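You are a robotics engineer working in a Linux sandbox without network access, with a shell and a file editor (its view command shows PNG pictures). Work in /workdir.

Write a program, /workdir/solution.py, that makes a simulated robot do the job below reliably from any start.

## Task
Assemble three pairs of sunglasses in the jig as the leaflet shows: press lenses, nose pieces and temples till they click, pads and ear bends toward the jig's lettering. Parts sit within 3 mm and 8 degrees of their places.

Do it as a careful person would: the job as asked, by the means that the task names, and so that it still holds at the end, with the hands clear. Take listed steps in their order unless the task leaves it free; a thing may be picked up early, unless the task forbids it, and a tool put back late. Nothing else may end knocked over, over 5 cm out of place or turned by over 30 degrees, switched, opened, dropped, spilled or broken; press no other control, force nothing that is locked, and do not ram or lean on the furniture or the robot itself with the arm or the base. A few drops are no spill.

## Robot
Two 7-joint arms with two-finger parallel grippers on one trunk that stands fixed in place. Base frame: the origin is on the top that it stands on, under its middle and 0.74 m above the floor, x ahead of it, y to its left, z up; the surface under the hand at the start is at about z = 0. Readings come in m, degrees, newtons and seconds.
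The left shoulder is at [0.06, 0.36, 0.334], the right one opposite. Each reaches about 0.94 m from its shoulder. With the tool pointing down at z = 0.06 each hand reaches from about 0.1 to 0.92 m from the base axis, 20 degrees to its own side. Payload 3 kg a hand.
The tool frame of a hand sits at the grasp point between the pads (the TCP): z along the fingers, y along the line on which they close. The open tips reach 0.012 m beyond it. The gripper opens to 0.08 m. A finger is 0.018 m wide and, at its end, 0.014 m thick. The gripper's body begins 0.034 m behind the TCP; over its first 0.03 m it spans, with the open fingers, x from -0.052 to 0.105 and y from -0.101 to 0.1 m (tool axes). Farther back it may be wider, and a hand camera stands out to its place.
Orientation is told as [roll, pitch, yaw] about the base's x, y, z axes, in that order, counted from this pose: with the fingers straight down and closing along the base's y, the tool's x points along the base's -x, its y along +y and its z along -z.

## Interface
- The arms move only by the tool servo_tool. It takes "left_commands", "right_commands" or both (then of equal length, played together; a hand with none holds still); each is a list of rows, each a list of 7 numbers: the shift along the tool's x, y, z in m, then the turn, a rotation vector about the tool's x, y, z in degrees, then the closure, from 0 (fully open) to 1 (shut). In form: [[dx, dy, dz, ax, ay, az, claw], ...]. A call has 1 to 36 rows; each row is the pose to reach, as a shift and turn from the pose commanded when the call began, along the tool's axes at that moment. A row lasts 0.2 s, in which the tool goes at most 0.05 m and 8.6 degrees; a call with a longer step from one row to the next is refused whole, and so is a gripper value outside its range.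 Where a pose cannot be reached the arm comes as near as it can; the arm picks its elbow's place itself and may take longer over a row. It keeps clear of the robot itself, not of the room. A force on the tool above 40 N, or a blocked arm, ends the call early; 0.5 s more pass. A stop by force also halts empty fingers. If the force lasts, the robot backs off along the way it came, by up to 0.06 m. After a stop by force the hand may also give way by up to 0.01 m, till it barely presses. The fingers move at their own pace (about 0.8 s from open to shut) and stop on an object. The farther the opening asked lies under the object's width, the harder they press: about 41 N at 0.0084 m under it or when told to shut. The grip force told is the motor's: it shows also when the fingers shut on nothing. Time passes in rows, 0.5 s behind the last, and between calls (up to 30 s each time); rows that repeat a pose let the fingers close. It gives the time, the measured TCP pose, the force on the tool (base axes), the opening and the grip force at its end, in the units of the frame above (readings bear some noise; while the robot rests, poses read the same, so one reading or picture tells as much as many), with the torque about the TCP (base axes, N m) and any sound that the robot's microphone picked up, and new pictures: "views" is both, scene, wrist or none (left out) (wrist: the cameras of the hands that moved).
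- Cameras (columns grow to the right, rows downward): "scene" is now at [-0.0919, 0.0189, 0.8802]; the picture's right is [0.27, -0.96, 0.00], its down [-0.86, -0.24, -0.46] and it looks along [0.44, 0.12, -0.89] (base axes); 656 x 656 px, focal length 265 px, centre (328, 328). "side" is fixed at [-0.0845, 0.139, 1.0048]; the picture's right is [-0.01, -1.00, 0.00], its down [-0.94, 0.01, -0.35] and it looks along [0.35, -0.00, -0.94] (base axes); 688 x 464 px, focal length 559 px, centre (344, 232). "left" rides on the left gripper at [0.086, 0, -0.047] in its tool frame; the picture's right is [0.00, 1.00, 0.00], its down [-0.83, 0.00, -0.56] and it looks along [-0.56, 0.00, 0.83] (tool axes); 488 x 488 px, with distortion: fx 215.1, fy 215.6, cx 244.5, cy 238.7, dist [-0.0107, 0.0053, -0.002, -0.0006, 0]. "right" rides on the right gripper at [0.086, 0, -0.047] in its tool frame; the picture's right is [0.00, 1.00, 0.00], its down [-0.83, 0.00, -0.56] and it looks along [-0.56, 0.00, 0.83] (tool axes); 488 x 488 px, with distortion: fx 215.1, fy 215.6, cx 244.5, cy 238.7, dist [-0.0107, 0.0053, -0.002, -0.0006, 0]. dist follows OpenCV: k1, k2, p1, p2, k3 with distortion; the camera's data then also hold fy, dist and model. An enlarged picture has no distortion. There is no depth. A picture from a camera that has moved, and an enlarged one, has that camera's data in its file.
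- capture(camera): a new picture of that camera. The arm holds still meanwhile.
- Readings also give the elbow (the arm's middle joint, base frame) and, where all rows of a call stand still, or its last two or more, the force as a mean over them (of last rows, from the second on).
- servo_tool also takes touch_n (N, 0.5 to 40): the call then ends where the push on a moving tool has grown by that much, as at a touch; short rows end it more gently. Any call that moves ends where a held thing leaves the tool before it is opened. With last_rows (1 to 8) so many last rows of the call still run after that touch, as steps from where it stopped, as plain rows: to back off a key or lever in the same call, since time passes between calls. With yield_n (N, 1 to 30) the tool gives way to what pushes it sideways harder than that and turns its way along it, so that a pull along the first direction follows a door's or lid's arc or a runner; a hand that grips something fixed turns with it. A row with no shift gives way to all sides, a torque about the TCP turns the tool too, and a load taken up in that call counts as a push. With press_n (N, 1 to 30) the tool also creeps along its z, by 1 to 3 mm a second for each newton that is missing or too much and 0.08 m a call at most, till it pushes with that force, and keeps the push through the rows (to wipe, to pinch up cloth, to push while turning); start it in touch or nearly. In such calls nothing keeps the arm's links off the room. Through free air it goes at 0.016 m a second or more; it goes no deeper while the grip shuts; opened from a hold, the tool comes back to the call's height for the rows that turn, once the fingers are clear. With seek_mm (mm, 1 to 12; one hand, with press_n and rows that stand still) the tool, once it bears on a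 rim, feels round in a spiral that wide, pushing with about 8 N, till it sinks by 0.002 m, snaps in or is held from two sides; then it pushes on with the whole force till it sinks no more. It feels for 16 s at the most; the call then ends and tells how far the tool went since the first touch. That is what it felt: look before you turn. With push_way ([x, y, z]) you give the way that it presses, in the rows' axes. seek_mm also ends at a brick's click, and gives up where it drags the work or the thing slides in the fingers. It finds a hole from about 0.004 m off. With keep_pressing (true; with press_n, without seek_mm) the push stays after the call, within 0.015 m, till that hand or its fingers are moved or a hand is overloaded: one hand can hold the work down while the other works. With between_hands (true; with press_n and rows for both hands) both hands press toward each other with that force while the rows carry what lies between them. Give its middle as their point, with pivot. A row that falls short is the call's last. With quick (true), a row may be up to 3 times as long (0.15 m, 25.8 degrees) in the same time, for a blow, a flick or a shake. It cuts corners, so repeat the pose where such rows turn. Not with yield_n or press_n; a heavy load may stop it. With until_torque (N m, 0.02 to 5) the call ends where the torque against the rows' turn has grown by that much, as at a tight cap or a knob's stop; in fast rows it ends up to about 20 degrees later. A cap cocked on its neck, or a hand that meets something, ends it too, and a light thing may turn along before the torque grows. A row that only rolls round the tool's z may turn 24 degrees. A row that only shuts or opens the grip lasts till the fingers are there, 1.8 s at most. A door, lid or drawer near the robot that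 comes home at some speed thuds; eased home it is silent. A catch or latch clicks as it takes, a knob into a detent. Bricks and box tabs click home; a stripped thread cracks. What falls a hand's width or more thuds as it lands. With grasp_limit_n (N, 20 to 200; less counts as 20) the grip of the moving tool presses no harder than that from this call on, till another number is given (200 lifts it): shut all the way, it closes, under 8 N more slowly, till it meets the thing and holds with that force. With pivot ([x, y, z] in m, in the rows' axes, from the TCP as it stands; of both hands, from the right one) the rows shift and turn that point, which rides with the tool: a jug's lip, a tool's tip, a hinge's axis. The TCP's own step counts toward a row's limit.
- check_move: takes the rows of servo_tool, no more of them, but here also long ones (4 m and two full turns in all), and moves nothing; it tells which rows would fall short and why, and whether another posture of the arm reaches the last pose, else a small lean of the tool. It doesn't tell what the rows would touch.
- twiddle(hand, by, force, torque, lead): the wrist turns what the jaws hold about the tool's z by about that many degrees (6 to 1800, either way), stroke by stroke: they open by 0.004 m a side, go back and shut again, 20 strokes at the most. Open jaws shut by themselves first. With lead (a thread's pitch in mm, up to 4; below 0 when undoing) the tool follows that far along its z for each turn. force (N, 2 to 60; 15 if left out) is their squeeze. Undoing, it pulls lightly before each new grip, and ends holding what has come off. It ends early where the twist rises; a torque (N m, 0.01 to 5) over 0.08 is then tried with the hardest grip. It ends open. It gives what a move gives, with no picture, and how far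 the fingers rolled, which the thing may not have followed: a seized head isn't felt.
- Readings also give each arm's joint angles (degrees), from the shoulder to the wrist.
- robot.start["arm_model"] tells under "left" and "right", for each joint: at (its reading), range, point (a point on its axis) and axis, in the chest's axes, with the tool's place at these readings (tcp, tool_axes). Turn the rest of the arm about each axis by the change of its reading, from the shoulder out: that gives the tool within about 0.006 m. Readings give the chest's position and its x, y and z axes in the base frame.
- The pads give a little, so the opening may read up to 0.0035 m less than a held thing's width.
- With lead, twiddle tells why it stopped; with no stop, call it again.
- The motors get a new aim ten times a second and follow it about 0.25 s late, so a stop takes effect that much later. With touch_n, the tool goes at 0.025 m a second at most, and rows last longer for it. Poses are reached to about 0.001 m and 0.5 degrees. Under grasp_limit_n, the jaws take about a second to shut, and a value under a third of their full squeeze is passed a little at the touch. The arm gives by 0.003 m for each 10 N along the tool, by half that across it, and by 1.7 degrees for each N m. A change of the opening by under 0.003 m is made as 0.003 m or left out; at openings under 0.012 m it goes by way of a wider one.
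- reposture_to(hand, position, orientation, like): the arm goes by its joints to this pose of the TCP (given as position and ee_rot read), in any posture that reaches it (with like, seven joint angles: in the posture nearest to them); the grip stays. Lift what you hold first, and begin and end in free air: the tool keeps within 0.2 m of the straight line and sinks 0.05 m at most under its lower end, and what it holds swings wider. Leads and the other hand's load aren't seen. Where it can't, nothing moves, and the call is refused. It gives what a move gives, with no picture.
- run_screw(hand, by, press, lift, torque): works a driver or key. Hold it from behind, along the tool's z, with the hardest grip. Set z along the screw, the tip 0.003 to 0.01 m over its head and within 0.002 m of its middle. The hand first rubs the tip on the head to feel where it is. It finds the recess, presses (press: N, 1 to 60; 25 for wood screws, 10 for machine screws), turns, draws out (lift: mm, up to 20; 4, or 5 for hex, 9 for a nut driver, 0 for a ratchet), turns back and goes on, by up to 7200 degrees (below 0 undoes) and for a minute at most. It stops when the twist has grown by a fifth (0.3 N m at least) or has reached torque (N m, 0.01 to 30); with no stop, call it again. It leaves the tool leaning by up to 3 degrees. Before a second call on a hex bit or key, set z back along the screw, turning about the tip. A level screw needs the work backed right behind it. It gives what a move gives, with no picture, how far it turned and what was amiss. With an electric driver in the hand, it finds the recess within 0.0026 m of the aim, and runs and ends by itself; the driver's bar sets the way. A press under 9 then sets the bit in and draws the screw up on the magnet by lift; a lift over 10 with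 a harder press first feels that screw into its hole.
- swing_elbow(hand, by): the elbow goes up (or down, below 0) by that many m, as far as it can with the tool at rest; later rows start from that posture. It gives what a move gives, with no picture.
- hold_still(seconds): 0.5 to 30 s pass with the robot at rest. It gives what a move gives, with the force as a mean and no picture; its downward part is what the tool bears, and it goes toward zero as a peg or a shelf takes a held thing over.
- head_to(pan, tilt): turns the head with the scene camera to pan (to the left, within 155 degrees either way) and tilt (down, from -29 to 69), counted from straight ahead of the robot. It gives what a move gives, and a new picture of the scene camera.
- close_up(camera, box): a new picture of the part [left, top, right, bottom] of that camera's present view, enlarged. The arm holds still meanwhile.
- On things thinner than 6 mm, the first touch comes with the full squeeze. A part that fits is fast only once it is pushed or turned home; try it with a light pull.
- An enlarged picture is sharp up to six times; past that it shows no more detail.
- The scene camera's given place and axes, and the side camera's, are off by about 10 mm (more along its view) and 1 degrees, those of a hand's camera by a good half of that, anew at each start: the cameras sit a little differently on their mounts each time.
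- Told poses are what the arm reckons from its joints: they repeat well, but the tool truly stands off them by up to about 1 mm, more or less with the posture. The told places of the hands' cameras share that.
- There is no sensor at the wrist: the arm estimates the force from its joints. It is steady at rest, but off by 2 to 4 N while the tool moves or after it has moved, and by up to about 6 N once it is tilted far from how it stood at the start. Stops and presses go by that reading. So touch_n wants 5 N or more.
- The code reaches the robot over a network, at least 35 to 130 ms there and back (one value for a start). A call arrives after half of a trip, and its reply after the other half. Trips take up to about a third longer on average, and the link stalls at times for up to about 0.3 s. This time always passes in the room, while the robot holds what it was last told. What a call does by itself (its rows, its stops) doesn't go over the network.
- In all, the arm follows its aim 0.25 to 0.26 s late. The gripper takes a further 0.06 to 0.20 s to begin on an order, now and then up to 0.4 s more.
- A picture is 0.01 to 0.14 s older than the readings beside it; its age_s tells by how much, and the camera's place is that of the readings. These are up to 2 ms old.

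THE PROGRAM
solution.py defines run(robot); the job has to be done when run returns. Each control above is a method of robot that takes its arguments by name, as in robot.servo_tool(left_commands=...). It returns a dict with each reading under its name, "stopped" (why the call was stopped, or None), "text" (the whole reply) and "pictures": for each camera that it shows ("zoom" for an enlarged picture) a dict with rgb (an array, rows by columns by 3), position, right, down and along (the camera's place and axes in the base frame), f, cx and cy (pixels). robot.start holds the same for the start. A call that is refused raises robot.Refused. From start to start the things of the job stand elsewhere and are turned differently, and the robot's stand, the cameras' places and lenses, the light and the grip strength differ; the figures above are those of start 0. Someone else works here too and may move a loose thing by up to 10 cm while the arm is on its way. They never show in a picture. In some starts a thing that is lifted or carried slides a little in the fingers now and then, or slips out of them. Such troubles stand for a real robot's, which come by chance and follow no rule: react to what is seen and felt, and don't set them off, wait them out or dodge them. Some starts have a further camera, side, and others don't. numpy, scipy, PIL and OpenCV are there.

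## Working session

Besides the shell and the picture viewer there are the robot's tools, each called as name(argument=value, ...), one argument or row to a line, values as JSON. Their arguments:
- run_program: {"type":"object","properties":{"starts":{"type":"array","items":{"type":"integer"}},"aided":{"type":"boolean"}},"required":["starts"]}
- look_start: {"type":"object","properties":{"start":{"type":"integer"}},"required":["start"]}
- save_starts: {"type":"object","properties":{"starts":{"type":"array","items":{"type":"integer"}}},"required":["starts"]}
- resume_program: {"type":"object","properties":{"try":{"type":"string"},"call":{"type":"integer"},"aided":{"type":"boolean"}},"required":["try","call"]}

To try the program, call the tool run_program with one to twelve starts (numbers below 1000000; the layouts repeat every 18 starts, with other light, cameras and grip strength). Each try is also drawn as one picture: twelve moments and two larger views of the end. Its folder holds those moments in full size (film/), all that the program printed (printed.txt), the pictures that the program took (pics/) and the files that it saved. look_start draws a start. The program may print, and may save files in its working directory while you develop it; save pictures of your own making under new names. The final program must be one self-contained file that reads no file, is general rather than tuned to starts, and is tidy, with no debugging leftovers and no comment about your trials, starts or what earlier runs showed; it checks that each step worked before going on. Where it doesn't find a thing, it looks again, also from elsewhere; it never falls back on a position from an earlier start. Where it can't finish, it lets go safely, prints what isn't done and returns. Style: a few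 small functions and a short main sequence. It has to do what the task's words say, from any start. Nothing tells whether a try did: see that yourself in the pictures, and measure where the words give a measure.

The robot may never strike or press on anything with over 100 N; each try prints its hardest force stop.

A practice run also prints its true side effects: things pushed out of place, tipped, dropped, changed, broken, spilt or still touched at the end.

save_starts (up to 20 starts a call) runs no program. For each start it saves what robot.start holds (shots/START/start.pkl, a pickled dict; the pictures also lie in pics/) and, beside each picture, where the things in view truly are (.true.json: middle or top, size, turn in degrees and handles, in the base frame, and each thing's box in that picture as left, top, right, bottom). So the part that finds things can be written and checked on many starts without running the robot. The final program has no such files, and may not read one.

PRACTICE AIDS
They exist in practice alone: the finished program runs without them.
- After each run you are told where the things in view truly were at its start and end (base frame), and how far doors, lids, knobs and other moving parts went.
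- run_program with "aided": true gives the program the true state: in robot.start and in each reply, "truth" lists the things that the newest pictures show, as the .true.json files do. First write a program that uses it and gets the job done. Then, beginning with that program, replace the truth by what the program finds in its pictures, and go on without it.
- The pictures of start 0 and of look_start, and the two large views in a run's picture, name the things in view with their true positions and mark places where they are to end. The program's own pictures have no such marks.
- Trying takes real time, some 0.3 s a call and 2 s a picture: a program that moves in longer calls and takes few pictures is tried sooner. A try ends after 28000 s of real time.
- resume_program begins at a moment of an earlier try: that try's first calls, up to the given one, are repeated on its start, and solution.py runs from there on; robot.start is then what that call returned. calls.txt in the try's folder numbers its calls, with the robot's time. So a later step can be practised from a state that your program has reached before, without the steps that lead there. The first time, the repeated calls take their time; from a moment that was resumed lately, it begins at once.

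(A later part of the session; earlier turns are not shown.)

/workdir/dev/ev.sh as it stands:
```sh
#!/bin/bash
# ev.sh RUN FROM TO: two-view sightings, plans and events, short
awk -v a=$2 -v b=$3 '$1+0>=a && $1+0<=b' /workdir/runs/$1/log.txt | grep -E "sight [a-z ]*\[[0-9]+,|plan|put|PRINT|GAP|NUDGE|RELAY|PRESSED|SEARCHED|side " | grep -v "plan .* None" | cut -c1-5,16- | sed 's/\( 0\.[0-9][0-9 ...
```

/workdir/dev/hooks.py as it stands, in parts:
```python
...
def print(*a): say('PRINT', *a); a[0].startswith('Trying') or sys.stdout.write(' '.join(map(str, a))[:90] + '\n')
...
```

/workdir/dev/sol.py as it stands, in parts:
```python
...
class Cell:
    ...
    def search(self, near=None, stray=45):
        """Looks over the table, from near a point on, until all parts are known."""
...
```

```bash
cd /workdir; for r in "728 738" "817 826" "912 921" "935 947" "968 980" "1020 1031" "1041 1050" "1056 1068" "1074 1088" "1196 1205" "1228 1243" "1248 1264" "1270 1282"; do set -- $r; awk -v a=$1 -v b=$2 '($1+0>=a && $1+0<=b)' runs/046_start116/log.txt | grep -E "servo|plan|spot|PRINT" | cut -c1-5,16-130 | sed 's/  */ /g'; echo; done | head -150
```

```text
 728 plan blue lens None
 728 plan blue lens left cost 4.9 open 54 rough pick [-203.8 -133.9 15.4][ 0. -12. -149.9]
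 731 . servo l [ 160.7 -214.2 54.5] [ 0 -12 -150] F [ 3 -1 1] w55.3 
 733 . servo l [ 160.7 -212.8 54.4] [ 1 -12 -150] F [ 2 -1 1] w55.3 
 734 . servo l {'touch_n': 8} [ 160.9 -212.5 31. ] [ 1 -12 -150] F [ 1 -2 1] w55.3 
 735 . servo l {'touch_n': 6} [ 160.8 -212.9 14.4] [ 1 -12 -150] F [ 0 -2 2] w55.3 STOP l changed by as much
 736 . servo l {'grasp_limit_n': 22} [ 161.2 -212.8 15.5] [ 1 -12 -150] F [ 0 -2 4] w0.0 
 737 . servo l [ 161.2 -212.6 14.5] [ 1 -12 -150] F [ 0 -1 1] w54.9 
 738 . servo l [ 160.7 -212.4 54.8] [ 1 -12 -150] F [ 2 -1 1] w54.9 
 738 PRINT Trying again: the fingers missed a blue lens.

 817 plan blue lens None
 817 plan blue lens left cost 5.6 open 43 rough pick [-220.4 -139.9 15.6][-0. 35. 30.1]
 819 . servo l [ 144. -220.6 55. ] [ 0 35 30] F [1 1 0] w45.1 
 821 . servo l [ 144. -220.6 55. ] [ 0 35 30] F [1 1 0] w45.1 
 822 . servo l {'touch_n': 8} [ 144.7 -220.8 31.5] [ 0 35 30] F [ 0 -1 1] w45.1 
 823 . servo l {'touch_n': 6} [ 144.4 -220.3 15.5] [ 0 35 30] F [1 0 2] w45.1 STOP l changed by as much as was a
 824 . servo l [ 144.2 -220.4 15.5] [ 0 35 30] F [1 0 2] w45.1 
 825 . servo l [ 144.2 -220.4 15.5] [ 0 35 30] F [1 0 2] w45.1 
 826 . servo l [ 143.9 -220.2 54.6] [ 0 35 30] F [0 0 1] w45.1 
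 826 PRINT Trying again: the fingers missed a blue lens.

 912 plan blue lens left cost 5.0 open 46 pick [-224.4 -142.2 16. ][ 1.7 38.9 15.4]
 914 . servo l [ 140.5 -222. 55.7] [ 1 39 15] F [1 0 1] w46.5 
 916 . servo l [ 140.1 -222.4 55.9] [ 2 39 13] F [1 0 0] w46.5 
 917 . servo l {'touch_n': 8} [ 140.8 -222.6 30.6] [ 2 39 13] F [1 0 2] w46.5 
 918 . servo l {'touch_n': 6} [ 140.9 -222.3 16. ] [ 2 39 13] F [1 0 2] w46.5 STOP l changed by as much as was a
 919 . servo l [ 140.8 -222.2 16. ] [ 2 39 13] F [1 1 2] w46.5 
 920 . servo l [ 140.8 -222.2 16. ] [ 2 39 13] F [1 0 2] w46.5 
 921 . servo l [ 140.6 -222.1 55.3] [ 2 39 13] F [1 0 0] w46.5 
 921 PRINT Trying again: the fingers missed a blue lens.

 935 plan blue lens None
 935 plan blue lens left cost 4.9 open 42 rough pick [-224.6 -141. 14.4][ 0. -24. -169.9]
 940 . servo l [ 139.8 -221.5 54. ] [ 0 -24 -170] F [2 0 0] w42.3 
 942 . servo l [ 140. -220.4 54. ] [ 0 -24 -169] F [1 0 0] w42.3 
 943 . servo l {'touch_n': 8} [ 140.3 -220.7 30.6] [ 0 -24 -169] F [0 0 1] w42.3 
 944 . servo l {'touch_n': 6} [ 139.8 -220.3 14.6] [ 0 -24 -169] F [1 0 1] w42.3 STOP l changed by as much as
 945 . servo l {'grasp_limit_n': 22} [ 139.8 -220.2 14.6] [ 0 -24 -169] F [1 0 1] w32.9 
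 946 . servo l [ 139.5 -220.2 53.7] [ 0 -24 -169] F [1 0 0] w32.9 

 968 plan blue lens left cost 0.0 open 46 pick [-164.8 60.9 14.1][ 0. 0.1 -136.2]
 971 . servo l [199.9 -19.2 53. ] [ 0 0 -136] F [ 2 -1 0] w45.8 
 973 . servo l [198.7 -19.2 53.1] [ 0 0 -136] F [ 2 -1 0] w45.8 
 974 . servo l {'touch_n': 8} [199. -18.7 29.2] [ 0 0 -136] F [ 1 -1 0] w45.8 
 975 . servo l {'touch_n': 6} [199.3 -18.9 12.6] [ 0 0 -136] F [ 1 -1 1] w45.8 STOP l changed by as much as
 976 . servo l {'grasp_limit_n': 22} [199.5 -18.9 12.7] [ 0 0 -136] F [ 1 -2 0] w32.2 
 977 . servo l [199.6 -18.6 53.6] [ 0 0 -136] F [ 2 -1 0] w32.2 
 980 PRINT Trying again: a blue lens slipped out of the fingers.

1020 plan blue lens None
1020 plan blue lens right cost 5.3 open 56 rough pick [132.3 134.3 14.1][ -0. 35. -159.9]
1024 . servo r [497.1 53.8 53.4] [ 0 35 -160] F [-1 2 0] w56.3 
1026 . servo r [496. 54. 53.4] [ 0 35 -160] F [-1 2 0] w56.3 
1027 . servo r {'touch_n': 8} [495.9 54.4 30.7] [ 0 35 -161] F [0 0 0] w56.3 
1028 . servo r {'touch_n': 6} [496.3 54.2 14.9] [ 0 34 -160] F [2 1 3] w56.3 STOP l changed by as much as wa
1029 . servo r {'grasp_limit_n': 22} [496.1 54.2 15.1] [ 0 35 -161] F [0 1 4] w0.0 
1030 . servo r [496.6 54.2 14.9] [ 0 34 -161] F [-1 1 2] w56.3 
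1031 . servo r [496.1 53.7 53.5] [ 0 34 -161] F [0 0 2] w56.3 
1031 PRINT Trying again: the fingers missed a blue lens.

1041 plan blue lens None
1041 plan blue lens left cost 5.0 open 55 rough pick [150. 150.2 13.9][ 0. -12. -9.9]
1043 . servo l [514.1 70.1 61.9] [ 0 -12 -10] F [0 0 1] w55.3 
1045 . servo l [514. 70.9 61.7] [ 1 -13 -13] F [ 1 -1 0] w55.3 
1046 . servo l {'touch_n': 8} [514.2 71.3 30.3] [ 1 -13 -13] F [0 0 0] w55.3 
1047 . servo l {'touch_n': 6} [514. 71.2 17.9] [ 1 -13 -13] F [0 0 0] w55.3 STOP l changed by as much as was a
1048 . servo l [514. 71.2 18. ] [ 1 -13 -13] F [0 0 0] w55.3 
1049 . servo l [514. 71.1 18. ] [ 1 -13 -13] F [ 0 0 -1] w55.3 
1050 . servo l [513.9 70.9 61.3] [ 1 -13 -13] F [ 1 0 -1] w55.3 
1050 PRINT Trying again: the fingers missed a blue lens.

1056 plan blue lens None
1056 plan blue lens left cost 5.5 open 51 rough pick [150.3 151.4 15.3][ 0. -12. 10.1]
1060 . servo l [514.9 70.1 62.7] [ 0 -12 10] F [2 0 0] w52.2 
1062 . servo l [514.9 70.1 62.7] [ 0 -12 10] F [2 0 0] w52.2 
1063 . servo l {'touch_n': 8} [514.6 70.5 31.1] [ 0 -12 10] F [2 0 2] w52.2 
1064 . servo l {'touch_n': 6} [515.3 70.7 14.6] [ 0 -12 10] F [1 1 4] w52.2 
1065 . servo l {'grasp_limit_n': 22} [515.5 69.5 18.4] [ 0 -12 9] F [-2 0 10] w0.0 
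1066 . servo l [515.3 69.6 18.5] [ 0 -12 9] F [ 1 0 -1] w51.4 
1067 . servo l [515.5 69.7 57.2] [ 0 -12 9] F [ 1 1 -2] w51.4 
1068 . servo l [515.3 70. 62.6] [ 0 -12 9] F [ 1 0 -2] w51.4 
1068 PRINT Trying again: the fingers missed a blue lens.

1074 plan blue lens None
1074 plan blue lens right cost 5.2 open 53 rough pick [150.2 151.9 15.5][ 0. -12. -9.9]
1080 . servo r [514.7 70.5 63.1] [ 0 -12 -10] F [-1 2 1] w53.2 
1082 . servo r [514.4 69.3 63.1] [ -1 -12 -11] F [0 0 0] w53.2 
1083 . servo r {'touch_n': 8} [514.1 69.7 30.5] [ -1 -12 -11] F [0 2 0] w53.2 
1084 . servo r {'touch_n': 6} [514.4 68.5 13.6] [ -1 -12 -11] F [1 1 1] w53.2 STOP l changed by as much as was a
1085 . servo r {'grasp_limit_n': 22} [514.6 69.9 17.3] [ 0 -12 -11] F [2 2 4] w0.0 
1086 . servo r [514.2 69.5 17. ] [ 0 -12 -11] F [ 1 1 -2] w53.6 
1087 . servo r [513.8 69.2 59.1] [ 0 -12 -11] F [ 1 0 -2] w53.6 
1088 . servo r [514.1 69.3 63.2] [ 0 -12 -11] F [ 1 1 -2] w53.6 
1088 PRINT Trying again: the fingers missed a blue lens.

1196 plan blue lens None
1196 plan blue lens right cost 11.5 open 51 rough pick [151. 153.7 14.5][ 0. -24. 0.1]
1198 . servo r [516.4 72.5 69.9] [ 0 -24 0] F [0 0 1] w50.8 
1200 . servo r [515.5 73. 70.6] [ -1 -24 0] F [0 0 0] w50.8 
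1201 . servo r {'touch_n': 8} [515.9 72.6 30.3] [ -1 -24 0] F [-2 1 0] w50.8 
1202 . servo r {'touch_n': 6} [515.6 72.1 15. ] [ -1 -24 -1] F [-3 0 4] w50.4 
1203 . servo r [515.6 72.1 15. ] [ -1 -24 -1] F [-3 0 4] w50.4 
1204 . servo r [515.7 72.1 15. ] [ -1 -24 -1] F [-3 0 4] w50.4 
1205 . servo r [515.4 72.3 67. ] [ -1 -24 0] F [-1 2 0] w50.8 
1205 PRINT Trying again: the fingers missed a blue lens.

1228 plan blue lens None
1228 plan blue lens right cost 11.0 open 49 rough pick [147.3 152.1 14.3][ 0. -12. 10.1]
1235 . servo r [511.1 70.6 70. ] [ 0 -12 10] F [2 2 1] w50.8 
1237 . servo r [511. 71.8 70. ] [ 1 -13 4] F [0 2 0] w50.8 
1238 . servo r {'touch_n': 8} [510.7 71.5 30.2] [ 1 -13 4] F [ 0 1 -1] w50.8 
1239 . servo r {'touch_n': 6} [510.8 71.2 14.1] [ 1 -13 4] F [1 2 1] w50.8 STOP l changed by as much as was a
1240 . servo r {'grasp_limit_n': 22} [511.5 71.5 17.2] [ 1 -13 4] F [-3 -1 9] w0.0 
1241 . servo r [511.2 71.2 17. ] [ 1 -13 4] F [ 0 2 -3] w49.3 
1242 . servo r [510.4 71.5 66.5] [ 1 -13 4] F [ 1 1 -3] w49.3 
1243 . servo r [510.7 71.5 69.5] [ 1 -13 4] F [ 0 0 -2] w49.3 
1243 PRINT Trying again: the fingers missed a blue lens.

1248 plan blue lens None
1248 plan blue lens left cost 5.5 open 52 rough pick [150.4 159.5 14.2][ 0. -12. -9.9]
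1255 . servo l [514.8 79.6 69.9] [ 0 -12 -10] F [1 0 1] w51.4 
1257 . servo l [514.5 80.4 69.7] [ 0 -12 -10] F [ 0 -1 1] w51.4 
1258 . servo l {'touch_n': 8} [514.7 80.2 30.1] [ 0 -12 -10] F [1 0 0] w51.4 
1259 . servo l {'touch_n': 6} [515. 80.1 14.7] [ 0 -12 -10] F [1 1 1] w51.4 STOP l changed by as much as was a
1260 . servo l {'grasp_limit_n': 22} [515.1 79.7 18.3] [ 0 -12 -10] F [ 0 2 10] w0.7 
1261 . servo l [515.1 79.7 18.3] [ 0 -12 -10] F [-1 2 10] w0.7 
1262 . servo l [514.5 80.2 18.4] [ 0 -12 -10] F [1 0 0] w52.5 
1263 . servo l [515. 79.9 65.9] [ 0 -12 -10] F [2 0 0] w52.5 
1264 . servo l [515.1 80. 68.8] [ 0 -12 -10] F [2 0 0] w52.5 
1264 PRINT Trying again: the fingers missed a blue lens.

1270 plan blue lens None
1270 plan blue lens left cost 11.6 open 50 rough pick [153.9 164.3 16.7][ -0. 35. -179.9]
1274 . servo l [518.5 83.4 71.6] [ 0 35 180] F [2 0 0] w49.3 
1276 . servo l [519.6 83.4 71.7] [ 0 35 179] F [ 2 -1 0] w49.3 
1277 . servo l {'touch_n': 8} [519.8 83.7 33.5] [ 0 35 179] F [2 1 1] w49.3 
1278 . servo l {'touch_n': 6} [519.6 83.7 16.2] [ 0 35 180] F [4 0 4] w49.3 
1279 . servo l {'grasp_limit_n': 22} [518.1 83. 19.7] [ 0 35 179] F [1 1 8] w0.0 
1280 . servo l [517.8 82.9 19.7] [ -1 35 179] F [2 0 0] w50.8 
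1281 . servo l [519. 83.5 67.1] [ 0 35 179] F [2 0 0] w50.8 
1282 . servo l [519. 83.5 72.1] [ 0 35 179] F [1 0 0] w50.8 
1282 PRINT Trying again: the fingers missed a blue lens.
```

```bash
cd /workdir; cat > tmp/tt.py <<'E'
import re,glob,numpy as np
from scipy.spatial.transform import Rotation as R
rows=[]
for f in sorted(glob.glob('runs/*/log.txt')):
    L=[l for l in open(f) if ' servo ' in l or ' plan ' in l]
    plan=''
    for i,l in enumerate(L):
        if ' plan ' in l: plan=l[16:40].strip(); continue
        m=re.search(r"servo (\w) \{'touch_n': 6\} \[([^]]*)\] \[([^]]*)\] F \[([^]]*)\] w([\d.]+) .*STOP",l)
        if m:
            p=np.array(m[2].split(),float); a=np.array(m[3].split(),float)
            if p[2]<18.5 and float(m[5])>25:
                tilt=np.degrees(np.arccos(R.from_euler('xyz',a,degrees=True).as_matrix()[2,2]))
                nxt=L[i+1] if i+1<len(L) else ''
                w=re.search(r' w([\d.]+)',nxt)
                rows.append((round(tilt),p[2],m[1],a[0],a[1],m[5],f[5:-8],l.split()[0],plan,'grasp' in nxt and w[1]))
for r in sorted(rows): print(*r)
E
python tmp/tt.py | head -120; grep -n "def finger_solids" -A14 src/20_shapes.py; grep -n "def lens_shape" -A12 src/20_shapes.py
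```

```text
0 11.9 l 0.0 0.0 32.6 033_start42 277 plan blue lens right co False
0 11.9 l 0.0 0.0 46.1 033_start42 1368 plan blue lens left cos 32.6
0 11.9 r 0.0 0.0 46.4 038_start81 594 plan green lens right c False
0 12.2 r 0.0 0.0 31.9 033_start36 702 plan blue lens right co False
0 12.3 r 0.0 0.0 32.7 033_start38 327 plan blue lens left cos False
0 12.3 r 0.0 0.0 43.7 033_start38 594 plan brown lens right c False
0 12.5 l 0.0 0.0 56.7 033_start38 698 plan green lens left co 46.4
0 12.6 l 0.0 0.0 31.9 033_start36 570 plan blue lens right co False
0 12.6 l 0.0 0.0 45.8 046_start116 975 plan blue lens left cos 32.2
0 12.6 l 0.0 0.0 50.5 033_start38 721 plan green lens left co 37.0
0 12.6 r 0.0 0.0 45.6 033_start36 673 plan blue lens right co 32.2
0 12.7 l 0.0 0.0 45.9 033_start38 445 plan blue lens left cos 32.4
0 12.7 r 0.0 0.0 27.0 023_start22 140 plan red front right co False
0 12.7 r 0.0 0.0 46.5 046_start118 406 plan blue lens right co False
0 12.7 r 0.0 0.0 50.1 038_start79 799 plan green lens right c 36.8
0 12.8 l 0.0 0.0 32.4 033_start38 471 plan blue lens left cos False
0 12.8 l 0.0 0.0 36.9 038_start79 524 plan green lens left co False
0 12.8 l 0.0 0.0 46.7 036_start46 967 plan blue lens left cos False
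0 12.8 r 0.0 0.0 27.4 046_start121 211 plan cream front right False
0 12.8 r 0.0 0.0 43.7 030_start38 330 plan brown lens right c False
0 12.8 r 0.0 0.0 59.8 046_start125 614 plan green lens right c 49.3
0 12.9 l 0.0 0.0 32.9 033_start47 553 plan blue lens left cos False
0 13.0 r 0.0 0.0 43.8 033_start42 500 plan brown lens right c False
0 13.1 l 0.0 0.0 36.8 024_start24 599 plan green lens left co False
0 13.1 r 0.0 0.0 27.4 025_start31 307 plan cream front right False
0 13.2 r 0.0 0.0 27.1 037_start65 183 plan red front right co False
0 13.4 l 0.0 0.0 27.1 030_start47 171 plan red front left cos False
0 13.4 l 0.0 0.0 32.9 033_start47 295 plan blue lens left cos False
0 13.4 r 0.0 0.0 27.4 033_start49 194 plan cream front right False
0 13.5 r 0.0 0.0 32.6 033_start42 992 plan blue lens right co False
0 13.6 l 0.0 0.0 36.8 024_start24 793 plan green lens left co False
0 13.9 r 0.0 0.0 51.9 037_start40 187 plan red front right co False
0 14.0 l 0.0 0.0 32.9 030_start36 243 plan blue lens left cos False
0 14.0 l 0.0 0.0 36.8 024_start24 647 plan green lens left co False
0 14.0 l 0.0 0.0 36.8 024_start24 720 plan green lens left co False
0 14.1 l 0.0 0.0 32.7 024_start28 318 plan blue lens left cos False
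0 14.1 l 0.0 0.0 36.8 024_start24 513 plan green lens left co False
0 14.3 l 0.0 0.0 36.8 024_start24 492 plan green lens left co False
0 14.4 r 0.0 0.0 30.8 039_start89 568 plan nose piece right c 22.2
0 14.4 r 0.0 0.0 43.7 030_start36 283 plan brown lens right c False
0 14.8 r 0.0 0.0 31.0 037_start71 590 plan nose piece right c 22.3
0 15.1 r 0.0 0.0 43.8 030_start42 328 plan brown lens right c False
0 17.4 r 0.0 0.0 31.9 036_start53 716 plan nose piece right c False
1 12.3 r 0.0 -1.0 57.2 033_start38 566 plan brown lens right c 43.7
1 12.4 l 0.0 -1.0 46.7 036_start46 993 plan blue lens left cos False
1 12.4 l 0.0 -1.0 60.1 036_start46 699 plan blue lens left cos 46.6
1 12.5 l -1.0 -1.0 46.5 033_start40 486 plan blue lens left cos False
1 12.5 r 1.0 0.0 45.6 037_start38 366 plan blue lens right co 32.7
1 12.6 l -1.0 0.0 32.7 033_start40 929 plan blue lens left cos False
1 12.6 l 0.0 -1.0 43.8 033_start42 784 plan brown lens left co False
1 12.8 l 0.0 1.0 27.4 024_start22 145 plan red front left cos False
1 12.8 l 1.0 0.0 49.5 033_start41 506 plan green lens left co 36.9
1 12.8 r 0.0 -1.0 56.3 033_start42 468 plan brown lens right c 43.5
1 13.0 r -1.0 0.0 50.2 041_start77 682 plan green lens right c 36.7
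1 13.1 r -1.0 1.0 51.9 036_start40 290 plan black front right 22.5
1 13.2 r -1.0 0.0 46.6 039_start96 395 plan blue lens right co False
1 13.4 l 0.0 1.0 33.3 046_start119 407 plan blue lens left cos False
1 13.5 l 0.0 -1.0 46.8 039_start88 394 plan blue lens left cos False
1 13.5 r -1.0 -1.0 46.1 033_start42 958 plan blue lens right co 32.6
1 13.5 r 0.0 -1.0 46.7 033_start42 942 plan blue lens right co False
1 13.6 l 0.0 1.0 36.9 037_start40 437 plan green lens left co False
1 13.8 l -1.0 0.0 49.6 024_start24 526 plan green lens left co 36.8
1 14.0 l 1.0 0.0 49.6 024_start24 807 plan green lens left co False
1 14.1 r 0.0 -1.0 32.7 030_start40 502 plan blue lens right co False
1 18.2 l 0.0 -1.0 56.6 033_start42 753 plan brown lens left co 43.5
2 12.4 r 0.0 2.0 43.7 033_start38 375 plan brown lens left co False
2 12.6 r 0.0 2.0 36.9 033_start36 985 plan green lens right c False
2 12.8 l 0.0 2.0 52.2 023_start28 294 plan black front left c 22.3
2 12.9 l 0.0 2.0 52.4 023_start28 379 plan black front left c 22.5
2 13.1 l 0.0 2.0 36.8 039_start83 417 plan green lens left co False
2 13.1 r -2.0 -1.0 44.8 037_start38 351 plan blue lens right co False
2 13.2 l 0.0 2.0 36.8 024_start24 555 plan green lens left co False
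2 13.3 r -2.0 1.0 49.7 038_start81 535 plan green lens right c False
2 13.5 l 0.0 2.0 36.9 033_start41 540 plan green lens left co False
2 13.6 r -1.0 -2.0 43.5 033_start40 536 plan brown lens right c False
2 13.7 l 0.0 2.0 36.8 024_start24 698 plan green lens left co False
2 13.8 l -2.0 1.0 33.0 036_start46 827 plan blue lens left cos False
2 13.8 l -1.0 2.0 32.9 024_start28 532 plan blue lens left cos False
2 13.9 r 2.0 -1.0 46.5 033_start40 742 plan green lens right c False
2 14.1 l -2.0 0.0 36.8 024_start24 579 plan green lens left co False
3 12.6 r 0.0 3.0 36.9 033_start36 658 plan green lens left co False
3 13.2 r 0.0 3.0 52.5 033_start40 296 plan black front right 22.5
3 13.2 r 1.0 3.0 46.3 036_start46 373 plan blue lens right co False
3 13.5 l 0.0 3.0 36.8 024_start24 462 plan green lens left co False
3 13.5 l 1.0 3.0 46.2 039_start83 590 plan blue lens left cos False
3 14.0 l 1.0 3.0 46.7 024_start28 574 plan blue lens left cos False
3 14.6 l -2.0 -2.0 32.9 024_start28 624 plan blue lens left cos False
4 13.9 l -2.0 4.0 48.9 030_start40 768 plan green lens left co False
4 14.3 l 3.0 3.0 32.7 024_start28 367 plan blue lens left cos False
4 14.8 r -2.0 4.0 46.2 030_start40 464 plan blue lens right co False
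4 14.9 l 3.0 -2.0 46.3 037_start65 488 plan blue lens left cos False
5 14.9 l 4.0 3.0 32.7 024_start28 598 plan blue lens left cos False
6 13.2 r 0.0 6.0 40.9 036_start39 251 plan cream front right False
6 15.0 r 3.0 5.0 35.1 036_start40 404 plan blue lens right co False
6 16.4 r 5.0 4.0 49.2 039_start99 756 plan green lens right c False
7 13.3 l 0.0 -7.0 60.5 046_start118 592 plan blue lens left cos 30.4
7 13.9 l 1.0 7.0 60.2 036_start46 740 plan blue lens left cos 46.1
8 13.2 r 0.0 8.0 59.5 033_start36 943 plan green lens right c False
8 13.3 r 0.0 8.0 43.7 033_start36 841 plan brown lens right c False
8 13.4 r 0.0 -8.0 46.4 036_start46 524 plan green lens right c False
8 13.5 r 0.0 8.0 56.7 033_start36 813 plan brown lens right c 43.7
9 13.5 l -1.0 9.0 47.4 036_start40 742 plan green lens left co False
9 13.7 l -1.0 9.0 43.8 036_start40 604 plan brown lens left co False
9 14.4 l 1.0 9.0 43.7 033_start36 616 plan brown lens right c False
9 15.5 r 2.0 9.0 49.9 033_start42 1146 plan green lens right c 36.8
9 16.3 l -1.0 9.0 36.7 038_start79 569 plan green lens left co False
10 13.9 l 0.0 10.0 36.4 036_start46 603 plan green lens left co False
10 14.1 l 0.0 -10.0 52.0 025_start24 320 plan black front left c 22.0
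10 14.1 l 0.0 10.0 25.6 039_start83 200 plan red front left cos False
10 14.2 r 1.0 10.0 36.7 046_start125 594 plan green lens right c False
10 14.3 l 0.0 -10.0 51.8 033_start42 213 plan black front left c 22.1
10 14.3 l 0.0 10.0 26.2 038_start76 165 plan red front left cos False
10 14.4 l 0.0 10.0 46.7 024_start28 344 plan blue lens left cos False
10 14.5 r 0.0 10.0 32.7 030_start38 291 plan blue lens right co False
10 14.6 l 2.0 10.0 46.2 046_start118 685 plan blue lens left cos 0.6
10 14.6 r 0.0 10.0 25.2 037_start67 269 plan cream front right False
10 14.7 l 1.0 -10.0 36.8 024_start24 744 plan green lens left co False
10 14.8 r 0.0 -10.0 32.7 036_start46 899 plan blue lens right co False
11 14.0 l 1.0 11.0 50.3 036_start46 575 plan green lens left co 36.4
12 13.6 r -1.0 -12.0 53.2 046_start116 1084 plan blue lens right co 0.0
123:def finger_solids(opening):
124-    """Both fingers in the tool frame: pad, backing and shank."""
125-    tip = [(-5.5, 8.8), (8.7, 8.8), (10.6, 7.9), (12, 5.5)]
126-    sections = [[(z, half, inner, outer) for z, half in tip] for inner, outer in ((0, 9.5), (9.5, 14.5))]
127-    sections.append([(-37, 10.5, 17.8, 27), (-24, 10, 17.8, 26.7), (-5.5, 8.8, 8.4, 15.7)])
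128-    return [solid([rectangle(0, side * (opening + inner + outer) / 2, z, half, (outer - inner) / 2)
129-                   for z, half, inner, outer in section]) for section in sections for side in (-1, 1)]
130-
131-
132-def jig_solids():
133-    """The jig's plate with its three nests, its lettering toward -x."""
134-    solids, profile = [box(-117.4, 117.4, -97.4, 97.4, 0, 8)], ((8, 2.6), (17.4, 2.6), (20.4, 1.33))
135-    for row in ROWS.values():
136-        solids.append(box(row - 16, row + 18, -76, 76, 8, 13))
137-        for side in (-1, 1):
99:def lens_shape(lens):
100-    """The lower side of its edge on z = 0, bulging downward."""
101-    half_x, half_y, power = lens
102-    levels = [(.01, -1.9), (.6, -1.25), (1, 0), (1, 2), (.6, .75), (.01, .1)]
103-    return Shape([oval(0, 0, z, half_x * size, half_y * size, power) for size, z in levels])
104-
105-
106-def nose_shape():
107-    """The middle of its hub at the origin, pads toward -x."""
108-    hub = lathe(0, 0, [(5.5, -4.8), (5.5, 4.8), (3.2, 4.8), (2, 3.6), (2, -3.6), (3.2, -4.8), (5.5, -4.8)])
109-    pad = [(-4.8, .6), (-4.2, 0), (4.2, 0), (4.8, .6)]
110-    return Shape(hub, *[apply(turn('z', -17.6 * side),
111-                              solid([oval(-10.2, 3.6 * side, z, 7.1 - cut, 1.72 - cut, 8, 0, 16) for z, cut in pad]))
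```

```bash
cd /workdir; bash dev/ev.sh 046_start118 280 2500 | cut -c1-130 | head -230
```

```text
 286 GAP black front -0.7
 295 sight black front [70, 71] 0.37 [72 0 12][-0 0 0 ] 
 319 sight blue lens [78, 79] 0.83 [0 -159 24][-0 0 -0] 
 319 plan blue lens right cost 0 open 46 pick [0 -159 35][0 0 89]
 331  goal [-72 -33 15][0 0 -0]
 337 GAP blue lens 4.9
 354 PRESSED blue lens True
 362 sight blue lens [83, 84] 0.66 [0 -231 23][1 -2 0] 
 362 plan blue lens right cost 0 open 46 pick [-0 -231 36][-2 18 89]
 374  goal [-72 33 15][0 0 -0]
 378 a blue lens slipped out of the fingers.
 384 SEARCHED missing []
 390 sight blue lens [87, 88, 87, 88] 0.59 [-113 5 8][-0 -0 -9] 
 390 plan blue lens right cost 2 open 60 pick [-113 5 21][0 0 170]
 399  goal [-165 -220 1][0 0 -45]
 406 GAP blue lens -1.7
 418 sight blue lens [92, 93] 0.80 [-165 -220 0][-0 -0 134] 
 418 plan blue lens right cost 0 open 46 pick [-164 -219 14][0 29 45]
 427 the fingers missed a blue lens.
 433 sight brown lens [95, 96] 0.67 [72 -159 24][0 -0 -0] 
 433 plan brown lens right cost 0 open 57 pick [72 -159 35][-0 -0 149]
 443  goal [0 -33 15][0 0 -0]
 449 GAP brown lens 5.2
 466 PRESSED brown lens True
 474 sight brown lens [100, 101] 0.63 [73 -225 24][1 -0 -0] 
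 474 plan brown lens left cost 0 open 57 pick [72 -225 35][1 -0 -10]
 482  goal [0 33 15][0 0 -0]
 491 GAP brown lens 3.3
 506 PRESSED brown lens True
 513 sight green lens [105, 106] 0.75 [-70 -231 23][0 0 0 ] 
 513 plan green lens left cost 0 open 50 pick [-70 -231 35][-0 0 -90 ]
 522  goal [72 -33 15][0 0 -0]
 528 GAP green lens 4.0
 545 PRESSED green lens True
 549 sight green lens [110, 111] 0.72 [-66 -151 23][-0 0 -1] 
 549 plan green lens left cost 0 open 50 pick [-66 -151 36][-0 9 -91]
 557  goal [72 33 15][-0 0 -0]
 564 GAP green lens 4.7
 575 PRESSED green lens True
 582 sight blue lens [115, 116] 0.90 [-165 -219 -0][-0 3 135] 
 582 plan blue lens left cost 2 open 60 pick [-165 -219 13][-0 -6 135]
 596 the fingers missed a blue lens.
 610 sight blue lens [118, 119] 0.85 [-183 -206 -0][1 1 70] 
 610 plan blue lens right cost 3 open 46 pick [-182 -206 14][-1 31 -20]
 613 a blue lens is no longer where it was.
 622 sight blue lens [123, 124] 0.89 [-174 -118 -0][0 1 71] 
 622 SEARCHED missing []
 646 sight blue lens [131, 132] 0.73 [-174 -118 0][0 -1 72] 
 646 plan blue lens right cost 0 open 46 pick [-173 -119 14][1 30 -17]
 655 the fingers missed a blue lens.
 660 sight blue lens [134, 135] 0.85 [-174 -118 -0][1 -2 72] 
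 660 plan blue lens right cost 3 open 46 pick [-172 -119 14][2 31 -16]
 669 the fingers missed a blue lens.
 674 sight blue lens [137, 138] 0.88 [-174 -118 -0][1 -1 72] 
 674 plan blue lens left cost 3 open 46 pick [-173 -119 14][1 11 -17]
 689 the fingers missed a blue lens.
 701 sight blue lens [140, 141] 0.49 [-175 -112 -2 ][-2 1 62] 
 701 plan blue lens right cost 5 open 43 rough pick [-176 -111 13][0 24 -39]
 714 the fingers missed a blue lens.
 737 sight blue lens [150, 151] 0.91 [-175 -113 -0][1 1 61] 
 737 SEARCHED missing []
 741 sight blue lens [152, 153] 0.92 [-175 -113 -0][1 2 61] 
 741 a blue lens is no longer where it was.
 748 sight blue lens [155, 156] 0.90 [-175 -113 -0][1 2 61] 
 748 SEARCHED missing []
 769 sight blue lens [163, 164] 0.94 [-175 -112 -0][2 -0 61] 
 769 a blue lens is no longer where it was.
 776 sight blue lens [166, 167] 0.90 [-175 -112 -0][1 -2 62] 
 776 SEARCHED missing []
 783 sight blue lens [168, 169] 0.71 [-175 -112 -1][2 2 -118] 
 783 plan blue lens right cost 0 open 46 pick [-162 -114 26][-6 26 -1]
 786 a blue lens is no longer where it was.
 793 sight blue lens [172, 173] 0.89 [-175 -113 0][0 2 61] 
 793 SEARCHED missing []
 797 sight blue lens [174, 175] 0.90 [-175 -113 -0][1 2 61] 
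 797 plan blue lens right cost 5 open 44 rough pick [-170 -113 22][0 -24 -179]
 802 a blue lens is no longer where it was.
 812 sight blue lens [178, 179] 0.77 [-175 -113 0][-0 0 60] 
 819 sight blue lens [180, 181] 0.91 [-175 -113 -0][0 -1 61] 
 823 sight blue lens [182, 183] 0.07 [-159 -119 -11 ][32 61 -124] 
 829 sight blue lens [185, 186] 0.89 [-175 -112 -0][0 1 61] 
 829 SEARCHED missing []
 833 sight blue lens [187, 188] 0.89 [-175 -113 -0][0 2 61] 
 833 plan blue lens right cost 5 open 46 pick [-166 -109 24][20 -4 172]
 837 a blue lens is no longer where it was.
 848 sight blue lens [191, 192] 0.86 [-175 -113 -0][1 -1 62] 
 852 sight blue lens [193, 194] 0.92 [-175 -113 -0][1 2 61] 
 856 sight blue lens [195, 196] 0.76 [-175 -113 0][1 -0 62] 
 860 sight blue lens [197, 198] 0.90 [-175 -113 0][0 1 61] 
 860 SEARCHED missing []
 864 sight blue lens [199, 200] 0.90 [-175 -113 -0][1 2 61] 
 864 plan blue lens right cost 6 open 44 rough pick [-169 -113 22][0 46 0]
 873 the fingers missed a blue lens.
 895 sight blue lens [208, 209] 0.91 [-175 -112 -0][1 -1 62 ] 
 895 plan blue lens right cost 4 open 46 pick [-171 -121 23][18 32 -39]
 902 a blue lens is no longer where it was.
 914 sight blue lens [212, 213] 0.76 [-175 -113 1][-0 0 61 ] 
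 923 sight blue lens [215, 216] 0.92 [-175 -113 -0][0 -1 61] 
 931 sight blue lens [219, 220] 0.83 [-175 -113 -0][0 0 62] 
 931 SEARCHED missing []
 935 sight blue lens [221, 222] 0.85 [-175 -113 -0][0 2 61] 
 935 a blue lens is no longer where it was.
 942 sight blue lens [224, 225] 0.86 [-175 -112 0 ][0 0 62 ] 
 942 SEARCHED missing []
 946 sight blue lens [226, 227] 0.91 [-175 -112 -1 ][2 2 61] 
 946 plan blue lens left cost 5 open 44 rough pick [-170 -113 22][0 -12 -179]
 954 a blue lens is no longer where it was.
 969 sight blue lens [230, 231] 0.65 [-175 -113 0][0 0 63] 
 969 SEARCHED missing []
 973 sight blue lens [232, 233] 0.86 [-175 -112 -0][0 2 61] 
 973 a blue lens is no longer where it was.
 980 sight blue lens [235, 236] 0.88 [-175 -113 -0][1 1 61] 
 991 sight blue lens [240, 241, 240, 241] 0.83 [-72 -32 15][0 0 0] 
1076 SEARCHED missing ['blue lens']
1102 sight blue lens [277, 278] 0.90 [-175 -112 0][1 -0 61] 
1106 sight blue lens [279, 280] 0.92 [-175 -112 0 ][1 -0 61] 
1106 SEARCHED missing []
1113 sight blue lens [281, 282] 0.66 [-175 -112 -1][0 1 -117] 
1113 plan blue lens right cost 0 open 46 pick [-163 -115 26][-6 25 -2]
1115 a blue lens is no longer where it was.
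1124 sight blue lens [285, 286] 0.78 [-174 -113 1][-0 0 61] 
1132 sight blue lens [287, 288] 0.79 [-175 -113 0][1 2 61] 
1143 sight blue lens [290, 291] 0.86 [-175 -112 -0][1 -1 62] 
1147 sight blue lens [292, 293] 0.11 [-180 -121 -12][-56 45 6] 
1151 sight blue lens [294, 295] 0.86 [-175 -113 -0][0 -1 -117] 
1157 sight blue lens [297, 298, 297, 298] 0.85 [-72 -32 16][0 0 0] 
1222 SEARCHED missing ['blue lens']
1259 sight blue lens [332, 333] 0.76 [-175 -112 -0][0 -1 62] 
1269 sight blue lens [337, 338] 0.90 [-175 -113 -0][0 -1 -117] 
1269 SEARCHED missing []
1273 sight blue lens [339, 340] 0.91 [-175 -113 -0][1 1 61] 
1273 plan blue lens right cost 5 open 44 rough pick [-170 -113 21][0 -24 -179]
1278 a blue lens is no longer where it was.
1286 sight blue lens [343, 344] 0.83 [-175 -113 -0][0 -1 61] 
1286 SEARCHED missing []
1292 sight blue lens [345, 346] 0.80 [-175 -113 1][-0 0 61] 
1292 plan blue lens right cost 1 open 46 pick [-168 -125 25][-16 -8 127]
1301 a blue lens is no longer where it was.
1316 sight blue lens [349, 350] 0.83 [-175 -113 0][-0 0 61] 
1325 sight blue lens [353, 354] 0.85 [-175 -113 0][0 1 61] 
1325 SEARCHED missing []
1329 sight blue lens [355, 356] 0.88 [-175 -112 -0][0 3 61] 
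1329 a blue lens is no longer where it was.
1336 sight blue lens [358, 359] 0.91 [-175 -113 -0][0 2 61] 
1342 sight blue lens [361, 362, 361, 362] 0.86 [-72 -33 16][0 0 0] 
1412 SEARCHED missing ['blue lens']
1436 sight blue lens [394, 395] 0.85 [-175 -112 -0][2 -1 61] 
1436 SEARCHED missing []
1443 sight blue lens [396, 397] 0.82 [-175 -112 -0][1 -1 62] 
1443 plan blue lens left cost 0 open 46 pick [-162 -115 26][-6 25 -3 ]
1453 a blue lens is no longer where it was.
1466 sight blue lens [400, 401] 0.73 [-175 -112 -0][0 -1 62] 
1470 sight blue lens [402, 403] 0.92 [-175 -113 -0][1 1 61] 
1470 SEARCHED missing []
1474 sight blue lens [404, 405] 0.90 [-175 -113 -0][0 0 61] 
1474 plan blue lens right cost 9 open 44 rough pick [-174 -113 24][-0 24 20]
1477 a blue lens is no longer where it was.
1484 sight blue lens [408, 409] 0.89 [-175 -113 0 ][0 3 61] 
1490 sight blue lens [411, 412, 411, 412] 0.86 [-72 -32 15][-0 -0 -179] 
1504 sight blue lens [417, 418, 417, 418] 0.84 [-72 -33 16][-0 -0 -179] 
1565 SEARCHED missing ['blue lens']
1605 sight blue lens [452, 453] 0.90 [-175 -112 0][0 -3 61] 
1605 SEARCHED missing []
1612 sight blue lens [454, 455] 0.66 [-175 -112 -0][-0 -0 62] 
1612 plan blue lens left cost 0 open 46 pick [-163 -114 26][7 -24 176 ]
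1621 a blue lens is no longer where it was.
1635 sight blue lens [458, 459] 0.90 [-175 -112 -0 ][0 2 61] 
1644 sight blue lens [462, 463, 462, 463] 0.86 [-72 -32 15][0 -0 0] 
1711 SEARCHED missing ['blue lens']
1736 sight blue lens [494, 495] 0.72 [-175 -112 -1][1 -1 62] 
1740 sight blue lens [496, 497] 0.86 [-175 -113 -0][1 2 61] 
1740 SEARCHED missing []
1744 sight blue lens [498, 499] 0.92 [-175 -113 -0][1 1 61] 
1744 plan blue lens left cost 4 open 44 rough pick [-171 -113 18][-0 -0 0]
1752 a blue lens is no longer where it was.
1762 sight blue lens [502, 503] 0.87 [-175 -112 0][0 -0 61] 
1762 SEARCHED missing []
1769 sight blue lens [504, 505] 0.62 [-175 -112 -1][0 -0 63 ] 
1769 plan blue lens left cost 0 open 46 pick [-162 -115 26][-6 26 -2]
1780 a blue lens is no longer where it was.
1791 sight blue lens [508, 509] 0.86 [-175 -112 0][0 -0 61] 
1797 sight blue lens [511, 512] 0.93 [-175 -112 -0 ][1 -0 61] 
1797 SEARCHED missing []
1804 sight blue lens [513, 514] 0.67 [-175 -112 -0][-0 -0 62] 
1804 plan blue lens right cost 0 open 46 pick [-162 -114 25][-8 46 -4]
1807 a blue lens is no longer where it was.
1814 sight blue lens [517, 518] 0.81 [-175 -113 0][0 0 61] 
1814 SEARCHED missing []
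1818 sight blue lens [519, 520] 0.88 [-175 -113 -1][2 2 61] 
1818 a blue lens is no longer where it was.
1825 sight blue lens [522, 523] 0.89 [-175 -112 -0][0 2 61] 
1825 SEARCHED missing []
1846 sight blue lens [530, 531] 0.87 [-175 -112 -0 ][1 -1 62] 
1846 plan blue lens right cost 4 open 46 pick [-171 -121 24][-16 -22 138 ]
1853 a blue lens is no longer where it was.
1862 sight blue lens [534, 535] 0.84 [-175 -113 0][0 0 61] 
1862 SEARCHED missing []
1866 sight blue lens [536, 537] 0.92 [-175 -113 -0][1 1 61] 
1866 plan blue lens left cost 9 open 44 rough pick [-174 -113 24][0 -12 -159]
1874 a blue lens is no longer where it was.
1886 sight blue lens [540, 541] 0.89 [-175 -113 -0][0 2 61] 
1895 sight blue lens [544, 545, 544, 545] 0.85 [-72 -32 15][0 0 0] 
```

```bash
cd /workdir; python tmp/tt.py | tail -n +119 | cut -c1-100; for r in "418 427" "582 596" "646 655" "660 669" "674 689" "701 714"; do set -- $r; awk -v a=$1 -v b=$2 '($1+0>=a && $1+0<=b)' runs/046_start118/log.txt | grep -E "touch_n': 6|grasp|plan .* cost|PRINT|fit blue" | cut -c1-5,16-130 | sed 's/  */ /g'; echo; done
```

```text
11 14.0 l 1.0 11.0 50.3 036_start46 575 plan green lens left co 36.4
12 13.6 r -1.0 -12.0 53.2 046_start116 1084 plan blue lens right co 0.0
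12 14.0 l 0.0 12.0 25.8 046_start119 195 plan red front left cos False
12 14.0 r 0.0 12.0 54.0 037_start38 343 plan blue lens right co 44.8
12 14.4 l 0.0 -12.0 31.1 036_start53 857 plan nose piece left co 22.1
12 14.4 l 1.0 -12.0 55.3 046_start116 735 plan blue lens left cos 0.0
12 14.4 r -1.0 -12.0 30.9 030_start44 421 plan nose piece right c 21.8
12 14.7 l 0.0 -12.0 51.4 046_start116 1259 plan blue lens left cos 0.7
12 18.3 l 0.0 12.0 33.0 046_start132 571 plan nose piece left co 18.2
13 14.1 r 1.0 -13.0 50.8 046_start116 1239 plan blue lens right co 0.0
13 17.9 l 1.0 -13.0 55.3 046_start116 1047 plan blue lens left cos False
16 14.4 l 0.0 16.0 43.7 030_start52 337 plan blue lens left cos False
16 14.8 l -1.0 -16.0 46.5 036_start40 896 plan green lens left co False
19 14.7 r 0.0 -19.0 46.7 037_start38 825 plan green lens right c False
19 15.1 l 0.0 -19.0 36.8 024_start24 837 plan green lens left co False
20 14.6 r 0.0 20.0 45.6 036_start46 772 plan blue lens right co 32.6
20 14.7 r 0.0 20.0 46.1 036_start46 676 plan blue lens right co 32.7
20 14.8 l 1.0 -20.0 60.5 046_start116 453 plan blue lens left cos False
20 14.8 r 0.0 20.0 32.7 038_start82 349 plan blue lens right co False
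20 14.9 r 0.0 -20.0 45.6 036_start46 392 plan blue lens right co False
20 15.1 r 0.0 20.0 32.6 039_start100 441 plan blue lens right co False
20 15.1 r 1.0 -20.0 32.9 039_start100 393 plan blue lens right co False
20 15.5 l -2.0 -20.0 46.8 038_start79 779 plan green lens left co False
20 15.5 r 1.0 -20.0 46.1 033_start42 1348 plan blue lens right co False
20 15.6 r -1.0 20.0 36.9 036_start40 835 plan green lens right c False
21 15.3 r 1.0 21.0 45.7 036_start46 917 plan blue lens right co 32.8
21 18.3 l 5.0 -20.0 52.2 033_start37 199 plan cream front left c 41.1
22 15.7 l -1.0 22.0 44.5 037_start70 347 plan blue lens left cos False
22 17.3 r 0.0 22.0 27.4 033_start49 378 plan cream front right False
24 14.6 l 0.0 -24.0 42.3 046_start116 944 plan blue lens left cos 32.9
24 15.1 l -1.0 -24.0 32.0 037_start39 1260 plan nose piece left co 21.9
24 15.2 l 1.0 -24.0 32.0 036_start54 663 plan nose piece left co 21.8
24 15.3 r 1.0 -24.0 32.0 039_start88 770 plan nose piece right c 22.4
24 15.4 r 1.0 -24.0 31.9 037_start36 772 plan nose piece right c 22.0
24 15.4 r 1.0 -24.0 32.0 037_start39 1542 plan nose piece right c 21.9
24 15.5 r 0.0 24.0 43.4 046_start118 711 plan blue lens right co False
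24 15.7 r 1.0 -24.0 32.0 025_start35 803 plan nose piece right c 21.8
24 16.8 r 0.0 24.0 32.6 036_start42 284 plan nose piece right c 16.0
28 16.6 l -2.0 28.0 46.2 030_start47 362 plan blue lens left cos False
29 15.2 l 0.0 29.0 60.5 046_start116 468 plan blue lens left cos False
30 15.7 r 1.0 30.0 45.9 046_start118 424 plan blue lens right co False
30 16.1 r 1.0 30.0 46.5 046_start118 652 plan blue lens right co False
31 15.0 l 0.0 31.0 46.3 036_start46 725 plan blue lens left cos 0.0
31 16.2 r 2.0 31.0 46.5 046_start118 666 plan blue lens right co False
32 15.4 l 1.0 32.0 43.8 033_start42 323 plan brown lens right c False
34 14.9 r 0.0 34.0 56.3 046_start116 1028 plan blue lens right co 0.0
34 15.7 l -1.0 34.0 47.0 033_start42 1105 plan green lens left co False
35 15.5 l 0.0 35.0 45.1 046_start116 823 plan blue lens left cos False
39 16.0 l 2.0 39.0 46.5 046_start116 918 plan blue lens left cos False
40 15.8 r -1.0 40.0 45.8 039_start100 660 plan blue lens right co 32.8
40 17.1 r -5.0 40.0 45.7 036_start46 1012 plan blue lens right co 32.8
46 15.4 r 0.0 46.0 31.9 030_start44 490 plan nose piece right c 22.1
 418 plan blue lens right cost 0.8 open 46 pick [-164.1 -219.4 14.4][ 0.9 29.9 45.2]
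 421 fit blue lens [94] [-165.9 -220.7 0.4][ 0.1 -0.7 134.8] d [ 0.1 0.7 -1.4 0.1 0. 0. ] sup 0.96
 421 fit blue lens [94] [-165.9 -220.7 0.4][ 0.2 -0.8 134.7] d [ 0.1 0.7 -1.3 0.2 -0. -0.1] sup 0.96
 421 fit blue lens [94] [-165.9 -220.7 0.4][ 0.2 -0.8 134.7] d [ 0.1 0.7 -1.3 0.2 -0.1 -0.1] sup 0.96
 424 . servo r {'touch_n': 6} [150. 50.1 15.7] [ 1 30 45] F [-1 -1 4] w45.9 STOP l changed by as much as was a
 427 PRINT Trying again: the fingers missed a blue lens.

 582 plan blue lens left cost 2.2 open 60 pick [-165.5 -219.7 13.4][ -0. -6.6 135.2]
 589 fit blue lens [117] [-165.2 -221.4 0.2][ 0. 3.3 135.6] d [-1.2 1.1 -1. -0. -0.2 0.4] sup 0.65
 589 fit blue lens [117] [-165.2 -221.5 0.3][ 0. 3.1 135.8] d [-1.2 1. -0.9 -0. -0.3 0.6] sup 0.64
 589 fit blue lens [117] [-165.1 -221.5 0.4][ -0.1 3.2 135.8] d [-1.3 1. -0.8 -0.1 -0.3 0.6] sup 0.64
 592 . servo l {'touch_n': 6} [149.1 49.3 13.3] [ 0 -7 136] F [-2 -2 3] w60.5 STOP l changed by as much as wa
 593 . servo l {'grasp_limit_n': 22} [149.2 49.4 13.2] [ 0 -7 136] F [-1 -2 2] w30.4 STOP stopped in row 2 (l
 596 PRINT Trying again: the fingers missed a blue lens.

 646 plan blue lens right cost 0.8 open 46 pick [-173. -119. 14.2][ 1.2 30.3 -17.3]
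 649 fit blue lens [133] [-174.4 -118.8 0.4][ 0.4 -1. 71.1] d [-0.5 -0.2 -1.2 0.1 -0. -1. ] sup 0.97
 649 fit blue lens [133] [-174.4 -118.8 0.4][ 0.4 -1. 71.1] d [-0.5 -0.2 -1.1 0.1 -0. -1. ] sup 0.97
 649 fit blue lens [133] [-174.4 -118.8 0.4][ 0.5 -1.1 71. ] d [-0.5 -0.2 -1.1 0.1 -0.1 -1. ] sup 0.96
 652 . servo r {'touch_n': 6} [142.1 151. 16.1] [ 1 30 -18] F [-2 -1 2] w46.5 STOP l changed by as much as wa
 655 PRINT Trying again: the fingers missed a blue lens.

 660 plan blue lens right cost 3.8 open 46 pick [-172.9 -119.5 14.5][ 2.4 31.3 -16.4]
 663 fit blue lens [136] [-174.4 -119.1 0.4][ 1.2 -2. 70.7] d [-0.6 -0.3 -0.4 -0.3 -0. -1.7] sup 0.97
 663 fit blue lens [136] [-174.4 -119.1 0.4][ 1.2 -2. 70.8] d [-0.6 -0.3 -0.4 -0.3 0. -1.6] sup 0.97
 663 fit blue lens [136] [-174.4 -119.1 0.4][ 1.2 -2. 70.7] d [-0.6 -0.3 -0.4 -0.3 0. -1.6] sup 0.96
 666 . servo r {'touch_n': 6} [142.2 150.3 16.2] [ 2 31 -18] F [-1 -1 1] w46.5 STOP l changed by as much as wa
 669 PRINT Trying again: the fingers missed a blue lens.

 674 plan blue lens left cost 3.2 open 46 pick [-173.9 -119.1 14.1][ 1.4 11.2 -17.5]
 682 fit blue lens [139] [-175.1 -117.9 0.9][ 0.4 -1.4 71.1] d [ 0.4 0.8 0.1 -0.8 -0. -1.2] sup 0.88
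 682 fit blue lens [139] [-175.1 -117.9 0.9][ 0.3 -1.3 71.1] d [ 0.4 0.7 0.1 -0.9 0.1 -1.1] sup 0.88
 682 fit blue lens [139] [-175.1 -117.9 0.9][ 0.3 -1.2 71.2] d [ 0.4 0.8 0.1 -0.9 0.1 -1.1] sup 0.89
 685 . servo l {'touch_n': 6} [140.8 152.5 14.6] [ 2 10 -19] F [-2 -1 1] w46.2 STOP l changed by as much as wa
 686 . servo l {'grasp_limit_n': 22} [141.1 151.8 17.2] [ 2 10 -19] F [ 1 -4 11] w0.6 
 689 PRINT Trying again: the fingers missed a blue lens.

 701 plan blue lens right cost 5.4 open 43 rough pick [-176.3 -111.7 13.7][ 0. 24. -39.8]
 708 fit blue lens [142] [-175.1 -113.8 -0.8][-2.5 1.5 62. ] d [-1. -0.9 -0.4 0.3 0.2 -0.8] sup 0.94
 708 fit blue lens [142] [-175.1 -113.8 -0.8][-2.5 1.4 62. ] d [-1. -0.9 -0.4 0.3 0.1 -0.8] sup 0.94
 708 fit blue lens [142] [-175.1 -113.8 -0.8][-2.6 1.4 62. ] d [-1. -0.9 -0.4 0.3 0.1 -0.8] sup 0.95
 711 . servo r {'touch_n': 6} [139.5 157.7 15.5] [ 0 24 -41] F [-3 -1 1] w43.4 STOP l changed by as much as wa
 714 PRINT Trying again: the fingers missed a blue lens.
```

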